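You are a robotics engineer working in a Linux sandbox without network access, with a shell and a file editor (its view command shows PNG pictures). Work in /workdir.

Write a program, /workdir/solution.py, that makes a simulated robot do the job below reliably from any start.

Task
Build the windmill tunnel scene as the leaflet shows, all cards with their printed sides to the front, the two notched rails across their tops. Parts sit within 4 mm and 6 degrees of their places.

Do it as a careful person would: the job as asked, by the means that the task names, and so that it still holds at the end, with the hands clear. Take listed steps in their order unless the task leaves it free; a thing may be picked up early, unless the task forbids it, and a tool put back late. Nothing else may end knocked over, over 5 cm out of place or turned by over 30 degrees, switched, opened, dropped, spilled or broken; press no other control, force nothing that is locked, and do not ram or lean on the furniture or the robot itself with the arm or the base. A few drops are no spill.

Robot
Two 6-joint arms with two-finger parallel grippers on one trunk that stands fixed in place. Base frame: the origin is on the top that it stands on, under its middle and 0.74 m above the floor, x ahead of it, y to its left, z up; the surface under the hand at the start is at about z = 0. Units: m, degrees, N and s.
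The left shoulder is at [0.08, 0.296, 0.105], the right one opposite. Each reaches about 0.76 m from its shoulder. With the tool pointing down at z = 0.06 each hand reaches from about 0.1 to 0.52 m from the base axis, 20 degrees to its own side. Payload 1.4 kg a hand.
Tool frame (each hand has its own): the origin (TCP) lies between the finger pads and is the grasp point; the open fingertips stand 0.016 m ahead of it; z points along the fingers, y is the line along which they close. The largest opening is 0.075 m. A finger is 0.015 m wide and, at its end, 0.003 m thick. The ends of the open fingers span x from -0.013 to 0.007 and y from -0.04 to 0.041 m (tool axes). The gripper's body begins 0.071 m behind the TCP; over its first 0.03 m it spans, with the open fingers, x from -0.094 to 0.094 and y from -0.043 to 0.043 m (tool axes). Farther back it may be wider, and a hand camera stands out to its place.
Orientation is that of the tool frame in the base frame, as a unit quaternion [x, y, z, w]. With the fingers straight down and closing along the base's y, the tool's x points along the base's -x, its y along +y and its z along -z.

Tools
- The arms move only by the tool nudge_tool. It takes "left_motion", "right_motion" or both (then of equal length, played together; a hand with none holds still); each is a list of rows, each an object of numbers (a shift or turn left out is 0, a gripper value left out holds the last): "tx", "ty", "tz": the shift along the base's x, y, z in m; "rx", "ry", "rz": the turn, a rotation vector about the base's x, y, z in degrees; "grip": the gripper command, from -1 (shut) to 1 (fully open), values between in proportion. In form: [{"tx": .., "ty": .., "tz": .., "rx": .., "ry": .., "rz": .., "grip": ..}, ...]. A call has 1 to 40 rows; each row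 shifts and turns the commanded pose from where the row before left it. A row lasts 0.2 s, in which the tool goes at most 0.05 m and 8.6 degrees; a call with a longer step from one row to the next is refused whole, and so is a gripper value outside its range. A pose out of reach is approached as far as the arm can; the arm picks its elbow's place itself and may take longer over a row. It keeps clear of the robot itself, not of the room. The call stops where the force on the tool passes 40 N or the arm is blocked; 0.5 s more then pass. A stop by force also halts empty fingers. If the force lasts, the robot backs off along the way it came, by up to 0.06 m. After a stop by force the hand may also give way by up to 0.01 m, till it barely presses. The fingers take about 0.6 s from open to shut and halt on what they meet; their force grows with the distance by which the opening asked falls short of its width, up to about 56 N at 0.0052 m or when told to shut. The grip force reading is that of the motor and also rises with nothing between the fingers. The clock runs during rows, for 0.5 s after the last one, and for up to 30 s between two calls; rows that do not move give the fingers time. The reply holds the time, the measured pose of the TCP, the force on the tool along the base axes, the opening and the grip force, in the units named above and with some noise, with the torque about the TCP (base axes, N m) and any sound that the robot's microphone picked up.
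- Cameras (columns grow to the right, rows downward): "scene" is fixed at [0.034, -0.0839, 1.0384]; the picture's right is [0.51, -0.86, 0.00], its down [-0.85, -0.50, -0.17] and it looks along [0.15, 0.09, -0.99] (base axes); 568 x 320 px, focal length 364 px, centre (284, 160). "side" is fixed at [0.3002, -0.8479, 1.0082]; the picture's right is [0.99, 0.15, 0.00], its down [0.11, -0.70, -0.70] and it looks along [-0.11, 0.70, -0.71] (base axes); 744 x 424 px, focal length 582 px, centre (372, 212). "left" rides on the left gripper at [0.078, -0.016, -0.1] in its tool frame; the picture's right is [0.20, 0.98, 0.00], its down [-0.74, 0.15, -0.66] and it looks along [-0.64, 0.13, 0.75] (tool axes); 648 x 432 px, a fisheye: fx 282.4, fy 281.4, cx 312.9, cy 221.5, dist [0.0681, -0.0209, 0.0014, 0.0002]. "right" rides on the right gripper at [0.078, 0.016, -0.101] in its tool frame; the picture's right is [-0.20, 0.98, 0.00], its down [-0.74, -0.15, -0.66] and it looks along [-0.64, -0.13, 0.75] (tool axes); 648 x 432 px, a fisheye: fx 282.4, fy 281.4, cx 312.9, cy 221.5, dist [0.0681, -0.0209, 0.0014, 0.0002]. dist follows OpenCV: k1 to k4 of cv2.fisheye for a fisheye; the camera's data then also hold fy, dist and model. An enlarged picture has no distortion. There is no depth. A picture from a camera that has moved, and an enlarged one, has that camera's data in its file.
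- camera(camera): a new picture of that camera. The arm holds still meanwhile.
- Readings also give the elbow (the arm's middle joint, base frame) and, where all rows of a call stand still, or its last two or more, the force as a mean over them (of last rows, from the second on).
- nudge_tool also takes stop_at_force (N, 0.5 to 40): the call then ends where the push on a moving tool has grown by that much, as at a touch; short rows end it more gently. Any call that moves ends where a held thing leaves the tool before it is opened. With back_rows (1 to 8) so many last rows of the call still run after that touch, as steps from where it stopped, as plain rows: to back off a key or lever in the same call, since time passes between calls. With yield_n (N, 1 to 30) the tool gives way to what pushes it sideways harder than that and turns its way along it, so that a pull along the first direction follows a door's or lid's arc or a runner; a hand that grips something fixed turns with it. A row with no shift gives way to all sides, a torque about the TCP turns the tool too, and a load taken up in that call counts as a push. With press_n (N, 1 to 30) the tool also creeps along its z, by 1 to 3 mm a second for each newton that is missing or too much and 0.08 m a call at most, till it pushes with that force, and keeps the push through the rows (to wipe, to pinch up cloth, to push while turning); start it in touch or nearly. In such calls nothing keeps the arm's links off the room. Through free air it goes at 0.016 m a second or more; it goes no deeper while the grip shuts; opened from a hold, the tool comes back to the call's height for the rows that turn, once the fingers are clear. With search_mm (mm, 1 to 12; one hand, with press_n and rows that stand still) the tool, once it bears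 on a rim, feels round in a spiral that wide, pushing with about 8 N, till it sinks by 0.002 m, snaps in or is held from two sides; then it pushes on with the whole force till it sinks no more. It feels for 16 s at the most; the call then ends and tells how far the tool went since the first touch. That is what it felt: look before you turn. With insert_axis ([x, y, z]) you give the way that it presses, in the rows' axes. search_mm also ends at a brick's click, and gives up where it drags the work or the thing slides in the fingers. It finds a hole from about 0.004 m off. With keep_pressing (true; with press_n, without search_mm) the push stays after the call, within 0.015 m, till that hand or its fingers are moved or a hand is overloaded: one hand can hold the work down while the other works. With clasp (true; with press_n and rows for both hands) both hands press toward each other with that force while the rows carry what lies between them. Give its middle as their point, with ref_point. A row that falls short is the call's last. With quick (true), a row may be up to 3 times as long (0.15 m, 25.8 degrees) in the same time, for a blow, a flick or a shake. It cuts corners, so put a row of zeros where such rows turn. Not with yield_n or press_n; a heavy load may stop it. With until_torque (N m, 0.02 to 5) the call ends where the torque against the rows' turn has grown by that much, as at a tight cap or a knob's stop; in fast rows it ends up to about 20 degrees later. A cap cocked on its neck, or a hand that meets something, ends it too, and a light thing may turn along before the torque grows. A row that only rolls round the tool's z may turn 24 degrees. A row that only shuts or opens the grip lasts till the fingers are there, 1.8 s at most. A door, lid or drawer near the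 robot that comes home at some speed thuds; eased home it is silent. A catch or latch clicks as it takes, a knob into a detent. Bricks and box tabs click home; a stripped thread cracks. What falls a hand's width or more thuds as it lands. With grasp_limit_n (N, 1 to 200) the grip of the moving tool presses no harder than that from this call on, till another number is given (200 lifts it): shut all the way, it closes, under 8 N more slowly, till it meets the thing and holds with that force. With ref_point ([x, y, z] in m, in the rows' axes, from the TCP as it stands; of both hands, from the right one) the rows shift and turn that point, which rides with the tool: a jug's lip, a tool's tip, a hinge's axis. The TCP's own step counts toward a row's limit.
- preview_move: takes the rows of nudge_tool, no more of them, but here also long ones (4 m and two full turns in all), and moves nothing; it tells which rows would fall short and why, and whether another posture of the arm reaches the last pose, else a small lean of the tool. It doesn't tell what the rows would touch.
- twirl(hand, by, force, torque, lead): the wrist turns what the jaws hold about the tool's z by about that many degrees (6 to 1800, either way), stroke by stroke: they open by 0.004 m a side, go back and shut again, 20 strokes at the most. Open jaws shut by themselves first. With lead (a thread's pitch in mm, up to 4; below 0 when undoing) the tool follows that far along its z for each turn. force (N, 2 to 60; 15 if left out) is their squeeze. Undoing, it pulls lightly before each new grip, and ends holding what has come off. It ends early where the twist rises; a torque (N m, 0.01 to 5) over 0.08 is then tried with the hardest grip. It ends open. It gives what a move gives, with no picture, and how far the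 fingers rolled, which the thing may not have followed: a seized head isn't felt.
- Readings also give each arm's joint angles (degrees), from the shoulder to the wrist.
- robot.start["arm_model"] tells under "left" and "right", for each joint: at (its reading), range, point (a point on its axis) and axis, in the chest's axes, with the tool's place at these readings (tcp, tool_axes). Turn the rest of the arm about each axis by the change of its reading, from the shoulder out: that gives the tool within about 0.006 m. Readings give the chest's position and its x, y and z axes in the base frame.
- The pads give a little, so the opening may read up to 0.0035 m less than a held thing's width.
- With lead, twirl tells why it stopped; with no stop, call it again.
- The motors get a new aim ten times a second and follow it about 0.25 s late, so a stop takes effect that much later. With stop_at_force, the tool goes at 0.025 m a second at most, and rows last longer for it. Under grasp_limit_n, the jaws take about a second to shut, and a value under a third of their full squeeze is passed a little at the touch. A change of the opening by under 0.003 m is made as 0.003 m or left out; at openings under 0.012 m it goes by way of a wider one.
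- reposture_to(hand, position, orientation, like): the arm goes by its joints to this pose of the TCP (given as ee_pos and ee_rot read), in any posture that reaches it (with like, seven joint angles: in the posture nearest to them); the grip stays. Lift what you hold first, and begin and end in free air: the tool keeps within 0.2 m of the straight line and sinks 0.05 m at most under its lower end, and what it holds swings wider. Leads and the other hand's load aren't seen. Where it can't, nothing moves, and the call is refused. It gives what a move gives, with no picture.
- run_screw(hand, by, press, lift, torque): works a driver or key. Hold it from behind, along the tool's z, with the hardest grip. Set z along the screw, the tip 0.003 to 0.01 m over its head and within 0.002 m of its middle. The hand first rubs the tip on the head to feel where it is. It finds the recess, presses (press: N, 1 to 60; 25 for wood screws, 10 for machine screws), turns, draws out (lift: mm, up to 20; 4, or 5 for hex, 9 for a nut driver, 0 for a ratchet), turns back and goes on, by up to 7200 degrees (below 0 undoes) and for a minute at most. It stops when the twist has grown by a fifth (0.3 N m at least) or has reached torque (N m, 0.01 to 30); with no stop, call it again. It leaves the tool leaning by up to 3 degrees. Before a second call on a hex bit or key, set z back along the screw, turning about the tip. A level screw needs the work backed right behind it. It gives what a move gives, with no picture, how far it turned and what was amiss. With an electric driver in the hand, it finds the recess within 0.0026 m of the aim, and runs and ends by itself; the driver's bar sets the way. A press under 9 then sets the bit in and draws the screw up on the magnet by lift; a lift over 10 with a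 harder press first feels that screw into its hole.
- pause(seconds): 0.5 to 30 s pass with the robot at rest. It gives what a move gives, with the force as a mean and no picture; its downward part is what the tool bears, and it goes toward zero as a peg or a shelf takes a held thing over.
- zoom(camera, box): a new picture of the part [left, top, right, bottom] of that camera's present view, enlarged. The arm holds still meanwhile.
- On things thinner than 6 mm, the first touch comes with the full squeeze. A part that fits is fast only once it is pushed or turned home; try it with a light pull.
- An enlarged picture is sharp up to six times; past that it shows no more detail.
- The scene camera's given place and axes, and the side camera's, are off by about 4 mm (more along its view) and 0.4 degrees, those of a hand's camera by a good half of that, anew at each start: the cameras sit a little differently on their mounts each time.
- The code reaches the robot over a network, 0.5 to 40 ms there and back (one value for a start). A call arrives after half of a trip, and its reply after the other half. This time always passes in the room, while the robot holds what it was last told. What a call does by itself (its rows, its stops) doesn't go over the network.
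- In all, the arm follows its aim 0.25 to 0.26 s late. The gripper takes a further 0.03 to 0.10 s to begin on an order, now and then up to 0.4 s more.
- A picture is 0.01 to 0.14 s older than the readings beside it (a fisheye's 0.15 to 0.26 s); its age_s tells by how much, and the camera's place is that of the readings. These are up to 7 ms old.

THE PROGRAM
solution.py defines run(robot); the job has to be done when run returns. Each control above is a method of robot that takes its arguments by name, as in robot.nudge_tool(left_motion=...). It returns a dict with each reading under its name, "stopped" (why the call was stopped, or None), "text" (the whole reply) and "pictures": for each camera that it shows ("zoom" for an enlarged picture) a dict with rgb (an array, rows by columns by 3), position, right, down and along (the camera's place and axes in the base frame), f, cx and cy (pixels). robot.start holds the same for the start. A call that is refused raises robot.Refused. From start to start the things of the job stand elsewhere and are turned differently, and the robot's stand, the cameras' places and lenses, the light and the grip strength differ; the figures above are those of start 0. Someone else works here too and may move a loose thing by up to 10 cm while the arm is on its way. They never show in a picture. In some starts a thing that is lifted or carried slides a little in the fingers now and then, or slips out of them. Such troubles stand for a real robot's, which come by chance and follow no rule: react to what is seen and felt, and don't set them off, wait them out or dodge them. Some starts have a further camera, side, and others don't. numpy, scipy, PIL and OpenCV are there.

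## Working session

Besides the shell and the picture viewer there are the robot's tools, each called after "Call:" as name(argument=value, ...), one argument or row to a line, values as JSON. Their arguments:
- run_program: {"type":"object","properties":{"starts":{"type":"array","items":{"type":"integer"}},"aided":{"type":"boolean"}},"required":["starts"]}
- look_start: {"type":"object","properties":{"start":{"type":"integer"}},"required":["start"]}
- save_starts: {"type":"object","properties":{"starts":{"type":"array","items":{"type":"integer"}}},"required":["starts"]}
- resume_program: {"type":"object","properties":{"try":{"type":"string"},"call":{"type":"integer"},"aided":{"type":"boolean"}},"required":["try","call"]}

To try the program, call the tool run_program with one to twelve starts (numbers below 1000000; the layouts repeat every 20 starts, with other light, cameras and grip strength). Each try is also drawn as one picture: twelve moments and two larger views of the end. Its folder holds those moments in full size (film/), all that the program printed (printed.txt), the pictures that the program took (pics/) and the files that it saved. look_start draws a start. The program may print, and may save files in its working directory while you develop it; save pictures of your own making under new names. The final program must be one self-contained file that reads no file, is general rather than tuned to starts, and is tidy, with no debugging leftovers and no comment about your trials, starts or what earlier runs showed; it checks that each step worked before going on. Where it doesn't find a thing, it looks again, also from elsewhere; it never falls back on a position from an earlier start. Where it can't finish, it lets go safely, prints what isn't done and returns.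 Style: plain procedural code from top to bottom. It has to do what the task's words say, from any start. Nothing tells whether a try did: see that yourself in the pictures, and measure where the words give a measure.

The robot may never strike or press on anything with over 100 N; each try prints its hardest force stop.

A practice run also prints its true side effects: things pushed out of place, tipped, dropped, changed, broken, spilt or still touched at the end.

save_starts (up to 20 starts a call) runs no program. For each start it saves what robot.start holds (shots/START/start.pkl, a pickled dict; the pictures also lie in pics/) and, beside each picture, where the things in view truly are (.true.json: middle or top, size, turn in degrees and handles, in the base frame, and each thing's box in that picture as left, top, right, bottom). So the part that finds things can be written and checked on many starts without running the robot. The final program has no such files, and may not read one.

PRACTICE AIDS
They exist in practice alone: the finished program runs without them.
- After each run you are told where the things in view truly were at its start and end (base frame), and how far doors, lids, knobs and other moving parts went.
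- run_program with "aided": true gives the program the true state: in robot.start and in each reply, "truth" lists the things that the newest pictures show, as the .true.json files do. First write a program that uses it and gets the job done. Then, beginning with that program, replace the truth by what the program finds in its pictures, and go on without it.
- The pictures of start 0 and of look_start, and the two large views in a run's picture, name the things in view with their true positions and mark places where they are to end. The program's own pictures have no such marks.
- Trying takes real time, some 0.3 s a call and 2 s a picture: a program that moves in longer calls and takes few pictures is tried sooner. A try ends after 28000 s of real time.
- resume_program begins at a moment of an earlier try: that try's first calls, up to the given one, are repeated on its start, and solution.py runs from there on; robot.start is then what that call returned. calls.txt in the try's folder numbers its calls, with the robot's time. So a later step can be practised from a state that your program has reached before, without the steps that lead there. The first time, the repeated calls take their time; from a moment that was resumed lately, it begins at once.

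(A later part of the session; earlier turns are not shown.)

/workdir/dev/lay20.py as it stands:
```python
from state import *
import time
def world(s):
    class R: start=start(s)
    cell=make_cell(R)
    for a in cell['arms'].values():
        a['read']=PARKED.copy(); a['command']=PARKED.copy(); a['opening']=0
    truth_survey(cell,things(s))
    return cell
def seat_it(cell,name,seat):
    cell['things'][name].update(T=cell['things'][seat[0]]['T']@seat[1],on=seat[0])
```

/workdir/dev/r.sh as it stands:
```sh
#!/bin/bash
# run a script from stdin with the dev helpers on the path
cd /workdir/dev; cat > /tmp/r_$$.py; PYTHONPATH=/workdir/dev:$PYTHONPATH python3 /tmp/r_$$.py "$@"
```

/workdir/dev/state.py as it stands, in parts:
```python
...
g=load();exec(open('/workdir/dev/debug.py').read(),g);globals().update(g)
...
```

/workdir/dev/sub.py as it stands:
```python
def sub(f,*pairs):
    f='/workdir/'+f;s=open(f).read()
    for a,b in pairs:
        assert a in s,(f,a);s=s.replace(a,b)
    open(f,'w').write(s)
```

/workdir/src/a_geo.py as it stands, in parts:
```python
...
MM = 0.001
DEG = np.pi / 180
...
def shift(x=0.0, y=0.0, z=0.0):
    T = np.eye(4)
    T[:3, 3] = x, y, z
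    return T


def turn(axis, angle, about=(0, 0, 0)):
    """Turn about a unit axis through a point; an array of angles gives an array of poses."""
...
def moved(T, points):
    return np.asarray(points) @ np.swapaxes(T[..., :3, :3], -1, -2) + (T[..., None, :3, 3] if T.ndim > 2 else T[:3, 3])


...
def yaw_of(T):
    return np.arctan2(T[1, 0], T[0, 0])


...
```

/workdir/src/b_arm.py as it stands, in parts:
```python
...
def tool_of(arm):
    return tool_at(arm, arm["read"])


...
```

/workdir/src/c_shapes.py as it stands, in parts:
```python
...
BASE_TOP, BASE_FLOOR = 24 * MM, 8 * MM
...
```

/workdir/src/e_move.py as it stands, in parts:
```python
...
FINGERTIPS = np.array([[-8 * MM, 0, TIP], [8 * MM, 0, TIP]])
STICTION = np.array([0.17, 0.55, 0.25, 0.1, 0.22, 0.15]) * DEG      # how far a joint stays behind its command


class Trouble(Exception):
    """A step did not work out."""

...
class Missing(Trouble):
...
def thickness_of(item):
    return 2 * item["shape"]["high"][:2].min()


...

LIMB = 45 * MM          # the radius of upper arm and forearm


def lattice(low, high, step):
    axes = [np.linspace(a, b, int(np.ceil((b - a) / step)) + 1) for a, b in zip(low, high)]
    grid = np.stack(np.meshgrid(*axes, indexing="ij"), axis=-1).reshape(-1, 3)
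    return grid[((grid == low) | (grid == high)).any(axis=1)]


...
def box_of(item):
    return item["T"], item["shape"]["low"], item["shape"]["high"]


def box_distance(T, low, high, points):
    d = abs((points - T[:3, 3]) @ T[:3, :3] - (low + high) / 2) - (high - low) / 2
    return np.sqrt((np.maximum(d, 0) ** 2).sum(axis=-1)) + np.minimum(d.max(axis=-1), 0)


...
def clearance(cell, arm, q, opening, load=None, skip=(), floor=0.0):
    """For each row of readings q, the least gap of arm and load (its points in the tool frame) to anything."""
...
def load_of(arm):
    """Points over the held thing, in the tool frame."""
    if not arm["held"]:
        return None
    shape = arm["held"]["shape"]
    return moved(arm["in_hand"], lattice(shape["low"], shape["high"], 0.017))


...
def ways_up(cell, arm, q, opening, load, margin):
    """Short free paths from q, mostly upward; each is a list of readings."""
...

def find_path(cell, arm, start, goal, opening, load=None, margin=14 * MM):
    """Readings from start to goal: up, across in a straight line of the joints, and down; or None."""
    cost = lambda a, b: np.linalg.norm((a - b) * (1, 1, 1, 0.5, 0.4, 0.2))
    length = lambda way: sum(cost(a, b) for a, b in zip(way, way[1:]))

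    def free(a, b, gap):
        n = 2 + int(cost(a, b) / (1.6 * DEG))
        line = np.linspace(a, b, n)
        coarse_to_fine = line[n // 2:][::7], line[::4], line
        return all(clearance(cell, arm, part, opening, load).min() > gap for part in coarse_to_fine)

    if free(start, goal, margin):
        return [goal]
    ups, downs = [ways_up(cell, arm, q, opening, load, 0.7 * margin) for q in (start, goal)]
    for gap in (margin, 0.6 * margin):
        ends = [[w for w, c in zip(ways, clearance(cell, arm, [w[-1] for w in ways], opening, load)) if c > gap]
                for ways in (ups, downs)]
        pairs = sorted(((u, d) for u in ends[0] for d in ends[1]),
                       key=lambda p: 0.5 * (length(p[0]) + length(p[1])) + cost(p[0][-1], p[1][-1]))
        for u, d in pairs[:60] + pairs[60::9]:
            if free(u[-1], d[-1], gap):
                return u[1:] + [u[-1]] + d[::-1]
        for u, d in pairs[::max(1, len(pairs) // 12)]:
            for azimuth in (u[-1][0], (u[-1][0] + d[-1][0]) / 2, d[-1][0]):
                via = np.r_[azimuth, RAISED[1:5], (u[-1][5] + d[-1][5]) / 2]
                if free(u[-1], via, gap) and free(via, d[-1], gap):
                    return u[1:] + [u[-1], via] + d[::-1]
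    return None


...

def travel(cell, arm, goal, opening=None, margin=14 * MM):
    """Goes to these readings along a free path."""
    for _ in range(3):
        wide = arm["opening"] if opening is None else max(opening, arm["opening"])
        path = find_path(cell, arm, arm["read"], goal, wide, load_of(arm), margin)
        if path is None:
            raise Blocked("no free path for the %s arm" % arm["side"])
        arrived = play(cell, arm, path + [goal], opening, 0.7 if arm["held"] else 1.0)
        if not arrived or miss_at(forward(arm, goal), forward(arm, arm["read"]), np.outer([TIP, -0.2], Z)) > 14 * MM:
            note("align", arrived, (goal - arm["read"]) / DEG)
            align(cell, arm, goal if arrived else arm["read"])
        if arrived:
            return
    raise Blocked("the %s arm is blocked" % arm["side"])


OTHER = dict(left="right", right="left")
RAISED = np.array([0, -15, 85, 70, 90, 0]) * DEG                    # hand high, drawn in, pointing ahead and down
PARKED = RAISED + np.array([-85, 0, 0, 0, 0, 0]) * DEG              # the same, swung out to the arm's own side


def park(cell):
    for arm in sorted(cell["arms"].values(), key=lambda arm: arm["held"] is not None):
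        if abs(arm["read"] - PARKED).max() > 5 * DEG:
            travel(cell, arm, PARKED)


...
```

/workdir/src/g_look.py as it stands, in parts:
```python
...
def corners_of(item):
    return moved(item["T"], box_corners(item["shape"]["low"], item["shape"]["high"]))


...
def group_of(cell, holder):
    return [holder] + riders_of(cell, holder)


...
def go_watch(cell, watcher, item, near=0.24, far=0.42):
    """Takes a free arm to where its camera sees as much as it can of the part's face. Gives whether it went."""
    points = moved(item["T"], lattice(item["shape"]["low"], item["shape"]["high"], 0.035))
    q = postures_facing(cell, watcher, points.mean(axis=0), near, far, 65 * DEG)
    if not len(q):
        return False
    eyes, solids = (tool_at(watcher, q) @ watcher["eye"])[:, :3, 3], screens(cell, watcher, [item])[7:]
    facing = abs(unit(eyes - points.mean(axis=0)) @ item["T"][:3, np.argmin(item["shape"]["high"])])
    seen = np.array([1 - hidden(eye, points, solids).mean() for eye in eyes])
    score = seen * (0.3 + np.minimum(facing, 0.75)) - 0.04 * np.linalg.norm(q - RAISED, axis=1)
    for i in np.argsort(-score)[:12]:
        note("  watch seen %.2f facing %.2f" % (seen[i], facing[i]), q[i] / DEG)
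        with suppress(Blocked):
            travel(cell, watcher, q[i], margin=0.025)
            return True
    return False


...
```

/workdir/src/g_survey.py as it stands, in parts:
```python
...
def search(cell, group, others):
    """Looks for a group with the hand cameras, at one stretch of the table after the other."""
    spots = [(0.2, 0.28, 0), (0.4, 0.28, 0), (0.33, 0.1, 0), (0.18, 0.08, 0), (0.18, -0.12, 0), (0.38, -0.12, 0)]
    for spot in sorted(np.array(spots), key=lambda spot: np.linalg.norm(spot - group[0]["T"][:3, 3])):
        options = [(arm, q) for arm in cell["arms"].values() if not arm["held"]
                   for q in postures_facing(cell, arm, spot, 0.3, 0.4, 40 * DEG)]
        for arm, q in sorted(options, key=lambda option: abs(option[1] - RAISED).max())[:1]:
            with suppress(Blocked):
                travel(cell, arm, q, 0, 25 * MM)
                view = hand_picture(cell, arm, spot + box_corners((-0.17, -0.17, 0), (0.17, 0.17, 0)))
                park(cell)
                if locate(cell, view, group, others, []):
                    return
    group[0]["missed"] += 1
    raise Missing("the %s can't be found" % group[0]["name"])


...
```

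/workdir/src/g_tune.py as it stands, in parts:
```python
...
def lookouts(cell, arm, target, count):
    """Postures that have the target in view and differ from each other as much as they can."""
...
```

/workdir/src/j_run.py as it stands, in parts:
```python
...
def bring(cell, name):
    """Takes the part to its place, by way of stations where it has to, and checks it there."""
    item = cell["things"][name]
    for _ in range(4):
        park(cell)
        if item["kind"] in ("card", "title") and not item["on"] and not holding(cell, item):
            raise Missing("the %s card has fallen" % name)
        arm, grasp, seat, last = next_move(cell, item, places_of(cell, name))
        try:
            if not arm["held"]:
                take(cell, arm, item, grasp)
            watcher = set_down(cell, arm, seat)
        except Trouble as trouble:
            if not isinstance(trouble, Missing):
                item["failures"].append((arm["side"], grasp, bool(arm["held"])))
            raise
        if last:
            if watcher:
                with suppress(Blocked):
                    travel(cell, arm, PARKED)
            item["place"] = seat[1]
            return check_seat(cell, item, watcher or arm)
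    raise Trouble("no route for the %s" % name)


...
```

```bash
cd /workdir && cat > dev/dry.py <<'EOF'
"""Dry run of planner and paths on made-up layouts with an ideal robot and ideal sight."""
import os; os.environ["OMP_NUM_THREADS"] = os.environ["OPENBLAS_NUM_THREADS"] = "1"
from lay20 import *
import sys
LOG = []
def play_(cell, arm, path, opening=None, pace=1.0):
    q = np.clip(path[-1], arm["limits"][:, 0] + 0.2 * DEG, arm["limits"][:, 1] - 0.2 * DEG)
    arm["command"] = arm["read"] = np.array(q)
    if opening is not None: arm["opening"] = opening
    if arm["held"]: arm["held"]["T"] = tool_of(arm) @ arm["in_hand"]
    return True
CUR = [None]
def set_grip_(cell, arm, opening): arm["opening"] = opening or thickness_of(CUR[0])
def look_(cell, arm, item, holder): item["match"] = 1
def watch_(cell, w, item, holder, plays): return item["T"]
_go = g["go_watch"]
def go_(cell, w, item, *a):
    ok = _go(cell, w, item, *a)
    if not ok: LOG.append("nowatch:" + item["name"])
    return ok
_bring = g["bring"]
def bring_(cell, name):
    CUR[0] = cell["things"][name]; return _bring(cell, name)
_take = g["take"]
def take_(cell, arm, item, grasp):
    LOG.append(item["name"][0] + arm["side"][0].upper()); return _take(cell, arm, item, grasp)
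def survey_(cell): park(cell)
g.update(play=play_, set_grip=set_grip_, look_at=look_, watch=watch_, fit_held=lambda *a: None, allowed=lambda *a: True, survey=survey_, go_watch=go_,
         note=lambda *a: None, trace=lambda *a: None, bring=bring_, take=take_, STICTION=np.full(6, 1e-9), print=lambda *a: LOG.append("[%s]" % a[-1]))
def made_up(seed):
    rng = np.random.default_rng(seed)
    for _ in range(2000):
        cell = world(seed % 20); T = cell["things"]; flips = ""
        class R: Refused = KeyError
        cell["robot"] = R
        groups = [group_of(cell, t) for t in T.values() if not t["on"]]
        for gr in groups:
            k = gr[0]["kind"]; flip = rng.random() < dict(base=0.4, rack=0.0).get(k, 0)
            j = dict(base=(15, 6), rack=(15, 12), rail=(20, 25), light=(35, 90))[k]
            D = shift(*rng.uniform(-1, 1, 2) * j[0] * MM) @ turn(Z, rng.uniform(-1, 1) * j[1] * DEG + np.pi * flip, gr[0]["T"][:3, 3])
            for t in gr: t["T"] = D @ t["T"]
        pts = lambda t: moved(t["T"], lattice(t["shape"]["low"], t["shape"]["high"], 0.01))
        if all(box_distance(*box_of(a[0]), pts(b[0])).min() > 0.022 for a in groups for b in groups if a is not b) and \
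           all(np.linalg.norm((pts(a[0]) - p)[:, :2], axis=1).min() > 0.075 for a in groups for p in ([0.04, 0.296, 0], [0.04, -0.296, 0], [0, 0, 0])):
            far = max(corners_of(t)[:, 0].max() for t in T.values()); L = cell["room"]["leaflet"]
            cell["room"]["leaflet"] = (shift(max(0, far + 0.02 - L[0][0, 3])) @ L[0],) + L[1:]
            return cell
if __name__ == "__main__":
    for seed in map(int, sys.argv[1:]):
        cell = made_up(seed); LOG.clear(); t0 = time.time()
        if cell is None: print(seed, "none"); continue
        b = cell["things"]["base"]["T"]
        n = [len(lookouts(cell, a, moved(b, BASE_TOP * Z), 6)) for a in cell["arms"].values()]
        try: g["build"](cell)
        except Trouble as e: LOG.append("FAILED")
        out = [x for i, x in enumerate(LOG) if not (x[0] in "[n" and x in LOG[:i])]
        print(seed, "base %.2f %.2f %4.0f" % (b[0, 3], b[1, 3], yaw_of(b) / DEG), n if min(n) < 6 else "", " ".join(out), "%.0fs" % (time.time() - t0), flush=True)
EOF
cd dev && (timeout 560 python3 dry.py 0 1 2 3 4 5 > /tmp/d1.txt 2>&1 & timeout 560 python3 dry.py 6 7 8 9 10 11 > /tmp/d2.txt 2>&1; wait); cat /tmp/d1.txt /tmp/d2.txt | cut -c1-260
```

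```text
0 base 0.37 0.11    0  lL bL rL gL yL pL cL rL rL tL 16s
1 base 0.33 0.13   -7  lL bL rL gR yL pR cL rL rL tR nowatch:title 16s
2 base 0.38 0.08  176  lL bL rR rL gR gR yL pL pL cL rL rL tL tL 29s
3 base 0.23 0.10    1  lL bL rR gR yL pR nowatch:pink cL rL rL tL nowatch:rail 2 16s
4 base 0.32 0.15    2  lL bL rL gR yL pR cL rL rL rL tR nowatch:title 19s
5 base 0.32 0.03 -166  lR bL rR gR yL pR cL rR rL tR 18s
6 base 0.28 0.14 -175  lR bL rL gL yL pL cL rR nowatch:rail 1 rL tL 16s
7 base 0.33 0.05   -2  lL bL rR gR yL pR cL rR rL tR 18s
8 base 0.39 0.13 -169  lL bL rL rL gL gL yL pL pL cL rL rL tL tL 27s
9 base 0.36 0.11    6  lL bL rR gR yL pR cL rL rL tR 17s
10 base 0.38 0.07    4  lL bL rL gL yL pR cL rL rL tR 18s
11 base 0.35 0.06   -6  lR bL rR gR yL pR cL rL rR tR 18s
```

```bash
cd /workdir/dev; (python3 dry.py $(seq 12 111) > /tmp/d1.txt 2>&1 & python3 dry.py $(seq 112 211) > /tmp/d2.txt 2>&1; wait); cat /tmp/d1.txt /tmp/d2.txt | wc -l
```

```text
Still running in the background as job /tmp/bash_jobs.1000/5d1147dd4cf3 (pid 8783).
```

```bash
sleep 420; cat /tmp/d1.txt /tmp/d2.txt | wc -l; cat /tmp/d1.txt /tmp/d2.txt | grep "\[\|FAIL\|Error\|none" | cut -c1-240
```

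```text
200
43 base 0.21 0.10    6  lL bL rR gR nowatch:green yL pR nowatch:pink cL rL rL nowatch:rail 1 tL [no free path for the left arm] tL tL tL tL tL tL FAILED 30s
86 base 0.28 0.15  176  lL bL rL gL yL pL cL rL [no free path for the left arm] rL tL 19s
203 base 0.22 0.10   -2  lL bL rR gR yL pR nowatch:pink cL rL rL tL [no free path for the left arm] tL nowatch:rail 2 17s
```

```bash
cd /workdir && dev/r.sh <<'EOF'
from dry import *
import dry
for seed in (43, 203, 86):
    cell = made_up(seed)
    g["note"] = lambda *w: LOG.append(" ".join(map(str, w))) if w[0] == "==" and w[1] in ("title", "rail 2" if seed == 86 else "") else None
    _fp = g["find_path"]
    def fp(cell, arm, a, b, opening, load=None, margin=0.014):
        p = _fp(cell, arm, a, b, opening, load, margin)
        if p is None and margin < 0.02:
            LOG.append("  nopath %s %s gaps %s held %s ups %s" % (a / DEG, b / DEG, clearance(cell, arm, [a, b], opening, load) / MM, load is not None,
               [max(clearance(cell, arm, [w[-1] for w in ways_up(cell, arm, q, opening, load, 0.7 * margin)], opening, load) / MM).round(1) for q in (a, b)]))
        return p
    g["find_path"] = fp; LOG.clear()
    try: g["build"](cell)
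    except Trouble: pass
    g["find_path"] = _fp
    print(seed, cell["things"]["rack 2"]["T"][:2, 3] / MM, yaw_of(cell["things"]["rack 2"]["T"]) / DEG); print("\n".join(l for l in LOG if len(l) > 25)[:2200])
EOF
```

```text
43 [ 378.2 -116.6] -1.5815444097002327
== title left merit -3.8 0.0 base [-95.   0.] [ 0.  -0.3 -0.9] [ 0. -9. 27.]
  nopath [ 56.7  45.7  53.5  64.1  78.7 -33.2] [ 81.  -21.1 131.8  48.9  95.6  -5.1] gaps [6.  4.5] held True ups [np.float64(60.0), np.float64(8.0)]
[no free path for the left arm]
== title left merit -5.5 -5.1 rack 2 [-54.   0.] [ 0.  -0.3 -0.9] [-0. -9. 27.]
== title left merit -3.8 0.0 base [-95.   0.] [ 0.  -0.3 -0.9] [ 0. -9. 27.]
  nopath [ 56.7  45.9  53.1  64.3  78.7 -33.2] [ 81.  -21.1 131.8  48.9  95.6  -5.1] gaps [6.  4.5] held True ups [np.float64(60.0), np.float64(8.0)]
[no free path for the left arm]
== title left merit -5.5 -5.1 rack 2 [-54.   0.] [ 0.  -0.3 -0.9] [-0. -9. 27.]
== title left merit -3.8 0.0 base [-95.   0.] [ 0.  -0.3 -0.9] [ 0. -9. 27.]
  nopath [ 56.7  45.9  53.1  64.3  78.7 -33.2] [ 81.  -21.1 131.8  48.9  95.6  -5.1] gaps [6.  4.5] held True ups [np.float64(60.0), np.float64(8.0)]
[no free path for the left arm]
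== title left merit -5.5 -5.1 rack 2 [-54.   0.] [ 0.  -0.3 -0.9] [-0. -9. 27.]
== title left merit -3.8 0.0 base [-95.   0.] [ 0.  -0.3 -0.9] [ 0. -9. 27.]
  nopath [ 56.7  45.9  53.1  64.3  78.7 -33.2] [ 81.  -21.1 131.8  48.9  95.6  -5.1] gaps [6.  4.5] held True ups [np.float64(60.0), np.float64(8.0)]
[no free path for the left arm]
== title left merit -5.5 -5.1 rack 2 [-54.   0.] [ 0.  -0.3 -0.9] [-0. -9. 27.]
== title left merit -3.8 0.0 base [-95.   0.] [ 0.  -0.3 -0.9] [ 0. -9. 27.]
  nopath [ 56.7  45.9  53.1  64.3  78.7 -33.2] [ 81.  -21.1 131.8  48.9  95.6  -5.1] gaps [6.  4.5] held True ups [np.float64(60.0), np.float64(8.0)]
[no free path for the left arm]
== title left merit -5.5 -5.1 rack 2 [-54.   0.] [ 0.  -0.3 -0.9] [-0. -9. 27.]
== title left merit -3.8 0.0 base [-95.   0.] [ 0.  -0.3 -0.9] [ 0. -9. 27.]
  nopath [ 56.7  45.9  53.1  64.3  78.7 -33.2] [ 81.  -21.1 131.8  48.9  95.6  -5.1] gaps [6.  4.5] held True ups [np.float64(60.0), np.float64(8.0)]
[no free path for the left arm]
== title left merit -5.5 -5.1 rack 2 [-54.   0.] [ 0.  -0.3 -0.9] [-0. -9. 27.]
== title left merit -3.8 0.0 base [-95.   0.] [ 0.  -0.3 -0.9] [ 0. -9. 27.]
  nopath [ 56.7  45.9  53.1  64.3  78.7 -33.2] [ 81.  -21.1 131.8  48.9  95.6  -5.1] gaps
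203 [ 381.9 -125.3] -0.9927822201213701
== title left merit -3.3 0.0 base [-95.   0.] [ 0.  -0.4 -0.9] [  0. -18.  27.]
  nopath [ 56.7  46.3  53.2  60.3  76.8 -31.9] [ 77.  -26.4 135.9  45.5  90.2 -16.4] gaps [6.  8.1] held True ups [np.float64(60.0), np.float64(9.5)]
[no free path for the left arm]
== title left merit -4.7 -4.3 rack 1 [-36.   0.] [ 0.  -0.4 -0.9] [ -0. -18.  27.]
== title left merit -3.3 0.0 base [-95.   0.] [ 0.  -0.3 -0.9] [ 0. -9. 27.]
86 [298.5 -76.2] -26.5293599253473
  nopath [ 74.7   3.7 139.1  73.7 107.9 -22.6] [  74.8  -23.4  129.2   57.1  128.  -114.9] gaps [ 3.5 14.6] held True ups [np.float64(21.5), np.float64(60.0)]
[no free path for the left arm]
== rail 2 left merit -1.2 0.0 base [-11. -45.] [-0.2  0.  -1. ] [ 0.   0.  16.7]
== title left merit -3.5 0.0 base [-95.   0.] [ 0.  -0.1 -1. ] [ 0.  0. 27.]
```

```bash
cd /workdir && grep -n "margin\|25 \* MM)\|0.025)" src/[e-j]*.py | cut -c1-140 && dev/r.sh <<'EOF'
from sub import sub
sub('src/e_move.py',
 ('''LIMB = 45 * MM          # the radius of upper arm and forearm
''', '''LIMB = 45 * MM                          # the radius of upper arm and forearm
# The gaps that a path keeps to all things, the widest that can be had: to work among the parts, and to look at them.
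CLOSE, WIDE = np.array([14, 8.4, 5.5]) * MM, np.array([25, 15]) * MM
'''),
 ("def find_path(cell, arm, start, goal, opening, load=None, margin=14 * MM):", "def find_path(cell, arm, start, goal, opening, load, gaps):"),
 ("    if free(start, goal, margin):", "    if free(start, goal, gaps[0]):"),
 ("load, 0.7 * margin) for q", "load, 0.7 * gaps[0]) for q"),
 ("    for gap in (margin, 0.6 * margin):", "    for gap in gaps:"),
 ("def travel(cell, arm, goal, opening=None, margin=14 * MM):", "def travel(cell, arm, goal, opening=None, gaps=CLOSE):"),
 ("load_of(arm), margin)", "load_of(arm), gaps)"))
sub('src/g_look.py', ("margin=0.025)", "gaps=WIDE)"))
sub('src/g_survey.py', ("travel(cell, arm, q, 0, 25 * MM)", "travel(cell, arm, q, 0, WIDE)"))
sub('src/g_tune.py', ("travel(cell, arm, q, 0, 25 * MM)", "travel(cell, arm, q, 0, WIDE)"))
EOF
cd dev; (python3 dry.py 43 86 203 $(seq 223 20 603) > /tmp/d1.txt 2>&1 & python3 dry.py $(seq 623 20 1043) > /tmp/d2.txt 2>&1; wait); cat /tmp/d1.txt /tmp/d2.txt | wc -l; cat /tmp/d1.txt /tmp/d2.txt | grep "\[\|FAIL\|Error\|none" | cut -c1-240
```

```text
src/e_move.py:236:def leaning(arm, T, pivot, margin=3 * DEG):
src/e_move.py:240:    good = slack(arm, q) > margin
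src/e_move.py:244:def ways_up(cell, arm, q, opening, load, margin):
src/e_move.py:264:            free = np.r_[gaps > min(margin, here - 1.5 * MM), False].argmin()
src/e_move.py:269:def find_path(cell, arm, start, goal, opening, load=None, margin=14 * MM):
src/e_move.py:280:    if free(start, goal, margin):
src/e_move.py:282:    ups, downs = [ways_up(cell, arm, q, opening, load, 0.7 * margin) for q in (start, goal)]
src/e_move.py:283:    for gap in (margin, 0.6 * margin):
src/e_move.py:312:def travel(cell, arm, goal, opening=None, margin=14 * MM):
src/e_move.py:316:        path = find_path(cell, arm, arm["read"], goal, wide, load_of(arm), margin)
src/g_look.py:165:            travel(cell, watcher, q[i], margin=0.025)
src/g_survey.py:133:                travel(cell, arm, q, 0, 25 * MM)
src/g_tune.py:57:                travel(cell, arm, q, 0, 25 * MM)
45
86 base 0.28 0.15  176  lL bL rL gL yL pL cL rL [no free path for the left arm] rL tL 17s
```

```bash
cd /workdir && dev/r.sh <<'EOF'
import glob, re, numpy as np, collections
n = collections.Counter(); big = collections.defaultdict(list)
for f in sorted(glob.glob('/workdir/runs/0[12]*/notes.txt')):
    if int(f.split('/')[3][:3]) < 18: continue
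    cur = None
    for l in open(f):
        m = re.search(r'took (\w+)', l)
        if m: cur = m.group(1) if m.group(1) in ('rail', 'title', 'light') else 'card'; n[cur] += 1; first = True
        m = re.search(r'watched (\[.*\])', l)
        if m and first:
            first = False; v = np.array(eval(m.group(1)))
            if abs(v).max() > 3.5: big[cur].append((f.split('/')[3].replace('_start', '_'), v[:, 2].tolist()))
print(n)
for k, v in big.items(): print(k, len(v), v[:22])
EOF
grep -h "slipped" runs/*/printed.txt | sort | uniq -c; grep -l "slipped" runs/*/printed.txt
```

```text
Counter({'card': 369, 'rail': 113, 'light': 62, 'title': 59})
card 14 [('018_33', [-0.2, 0.2]), ('020_47', [-4.1, -3.0]), ('020_47', [-5.2, -3.9]), ('021_42', [-2.1, 0.5]), ('022_57', [3.0, 4.0]), ('023_59', [-3.6, -4.3]), ('023_60', [-6.7, 0.9]), ('024_52', [-3.6, -3.2]), ('024_60', [-15.0, -3.7]), ('024_67', [-7.7, 0.6]), ('026_75', [-7.1, -6.2]), ('026_87', [-8.8, 4.5]), ('026_89', [-6.5, -0.3]), ('026_91', [-1.9, 1.2])]
rail 3 [('018_33', [-14.4, 2.6]), ('021_45', [6.9, 9.0]), ('022_48', [-3.9, -1.3])]
title 1 [('021_43', [11.8, 12.0])]
      1 Setback: the rail 1 has slipped out of the hand
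runs/023_start64/printed.txt
```

```bash
cd /workdir && dev/r.sh <<'EOF'
from sub import sub
sub('src/j_run.py', ('''    except Trouble as trouble:
        print("Stopped:", trouble)''', '''    except (Trouble, robot.Refused) as trouble:
        print("Stopped:", trouble)'''))
sub('src/e_move.py', ('''    ups, downs = [ways_up''', '''    ups, downs = [ways_up'''),
 ('''OTHER = dict(left="right", right="left")
RAISED = np.array([0, -15, 85, 70, 90, 0]) * DEG                    # hand high, drawn in, pointing ahead and down
PARKED = RAISED + np.array([-85, 0, 0, 0, 0, 0]) * DEG              # the same, swung out to the arm's own side


''', ''),
 ('''# how far a joint stays behind its command
''', '''# how far a joint stays behind its command
RAISED = np.array([0, -15, 85, 70, 90, 0]) * DEG                    # hand high, drawn in, pointing ahead and down
PARKED = RAISED + np.array([-85, 0, 0, 0, 0, 0]) * DEG              # the same, swung out to the arm's own side
OTHER = dict(left="right", right="left")
'''))
EOF
python3 dev/final.py; grep -n -i "debug\|trial\|truth\|open(\|pickle\|imwrite\|earlier\|note(\|log(" solution.py; sed -n '/^def play(/,/^def allowed/p;/^def steer/,/^def press_down/p;/^def build/,$p' solution.py
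```

```text
undefined: set()
never used: {'_', 'run'}
keys never read: {'mast'}
1860 lines; longer than 120: 0 longest 120
334:    r, g, b = cv2.split(np.log(rgb + 6))
def play(cell, arm, path, opening=None, pace=1.0):
    """Commands the joints through these angles, in as many rows as the pace needs."""
    rows, q = [], arm["command"]
    for goal in np.clip(path, arm["limits"][:, 0] + 0.2 * DEG, arm["limits"][:, 1] - 0.2 * DEG):
        probe = forward(arm, np.linspace(q, goal, 9))
        need = max(np.linalg.norm(np.diff(probe[:, :3, 3], axis=0), axis=1).max() / 0.032,
                   np.linalg.norm(rotvec(inv(probe[:-1]) @ probe[1:]), axis=1).max() / (7 * DEG),
                   abs(goal - q).max() / 8 / (8 * DEG))
        rows += rows_through(forward(arm, np.linspace(q, goal, max(1, int(np.ceil(8 * need / pace))) + 1)))
        arm["trend"], q = np.clip(arm["trend"] + (goal - q) / STICTION, -1, 1), goal
    if opening is not None:
        rows[0]["grip"] = float(np.clip(2 * opening / FULL - 1, -1, 1))
    arm["command"] = q
    for i in range(0, len(rows), 40):
        reply = cell["robot"].nudge_tool(**{arm["side"] + "_motion": rows[i:i + 40]})
        cut_short = reply["stopped"] or "out of reach" in reply["text"]
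        if cut_short:
            arm["command"] = np.radians(reply[arm["side"] + "_joint angles"])[JOINTS]
        take_readings(cell, reply)
        if cut_short:
            return False
    return True


def allowed(cell, arm, q):
def steer(cell, arm, goal, points, tolerance=1 * MM, weights=(1, 1, 1), step=4 * MM, rounds=8):
    """Creeps along the straight line to the goal. The miss at the points is weighed along the tool's axes."""
    start, lead = tool_of(arm), arm["command"] - arm["read"]
    n = max(1, int(np.ceil(miss_at(start, goal, points) / step)))
    usual_lag = max(15 * MM, 2.5 * DEG * np.linalg.norm(goal[:3, 3] - arm["point"][1]))
    for i in range(1, n + rounds + 1):
        off = moved(inv(goal) @ tool_of(arm), points) - points
        miss = np.linalg.norm(off * weights, axis=1).max()
        if miss < tolerance or not correct(cell, arm, between(start, goal, min(1, i / n))):
            break
        if miss_at(forward(arm, arm["command"]), forward(arm, arm["read"] + lead), FINGERTIPS) > usual_lag:
            play(cell, arm, [arm["read"] + lead])                   # something holds the hand back
            break
    return miss


def press_down(cell, arm, start, goal, point, step=2.5 * MM, push=11 * MM):
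def build(cell):
    """Does the steps in their order. A rail that a later step has shifted is set anew."""
    for _ in range(len(STEPS) + 4):
        for name in steps_left(cell)[:1]:
            persist(cell, bring, name)
            for rail in [cell["things"][other] for other in ("rail 1", "rail 2") if other != name]:
                if rail["home"]:
                    with suppress(Trouble):
                        check_seat(cell, rail)


def raise_arms(cell):
    """Nothing is known of the table yet, so the hands go straight up before they swing out."""
    for arm in cell["arms"].values():
        T = tool_of(arm)
        up = [leaning(arm, shift(z=s) @ T, moved(T, TIP * Z) + s * Z) for s in (0.02, 0.04, 0.06)]
        play(cell, arm, [q for q in up if q is not None] + [np.r_[arm["read"][0], RAISED[1:]], PARKED])


def let_go(cell):
    """Puts down what a hand still holds, in a free slot or on a free spot of the table."""
    for arm in cell["arms"].values():
        if item := arm["held"]:
            item["failures"] = []
            set_down(cell, arm, next_move(cell, item, stations(cell, item))[2])


def run(robot):
    cell = make_cell(robot)
    try:
        raise_arms(cell)
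        persist(cell, survey)
        persist(cell, calibrate)
        cell["things"].update(loose_parts())
        persist(cell, survey)
        persist(cell, name_cards)
        build(cell)
    except (Trouble, robot.Refused) as trouble:
        print("Stopped:", trouble)
    for step in (let_go, park):
        with suppress(Trouble):
            persist(cell, step)
    print("Not in place: " + ", ".join(steps_left(cell)) if steps_left(cell) else "The scene is built.")
```

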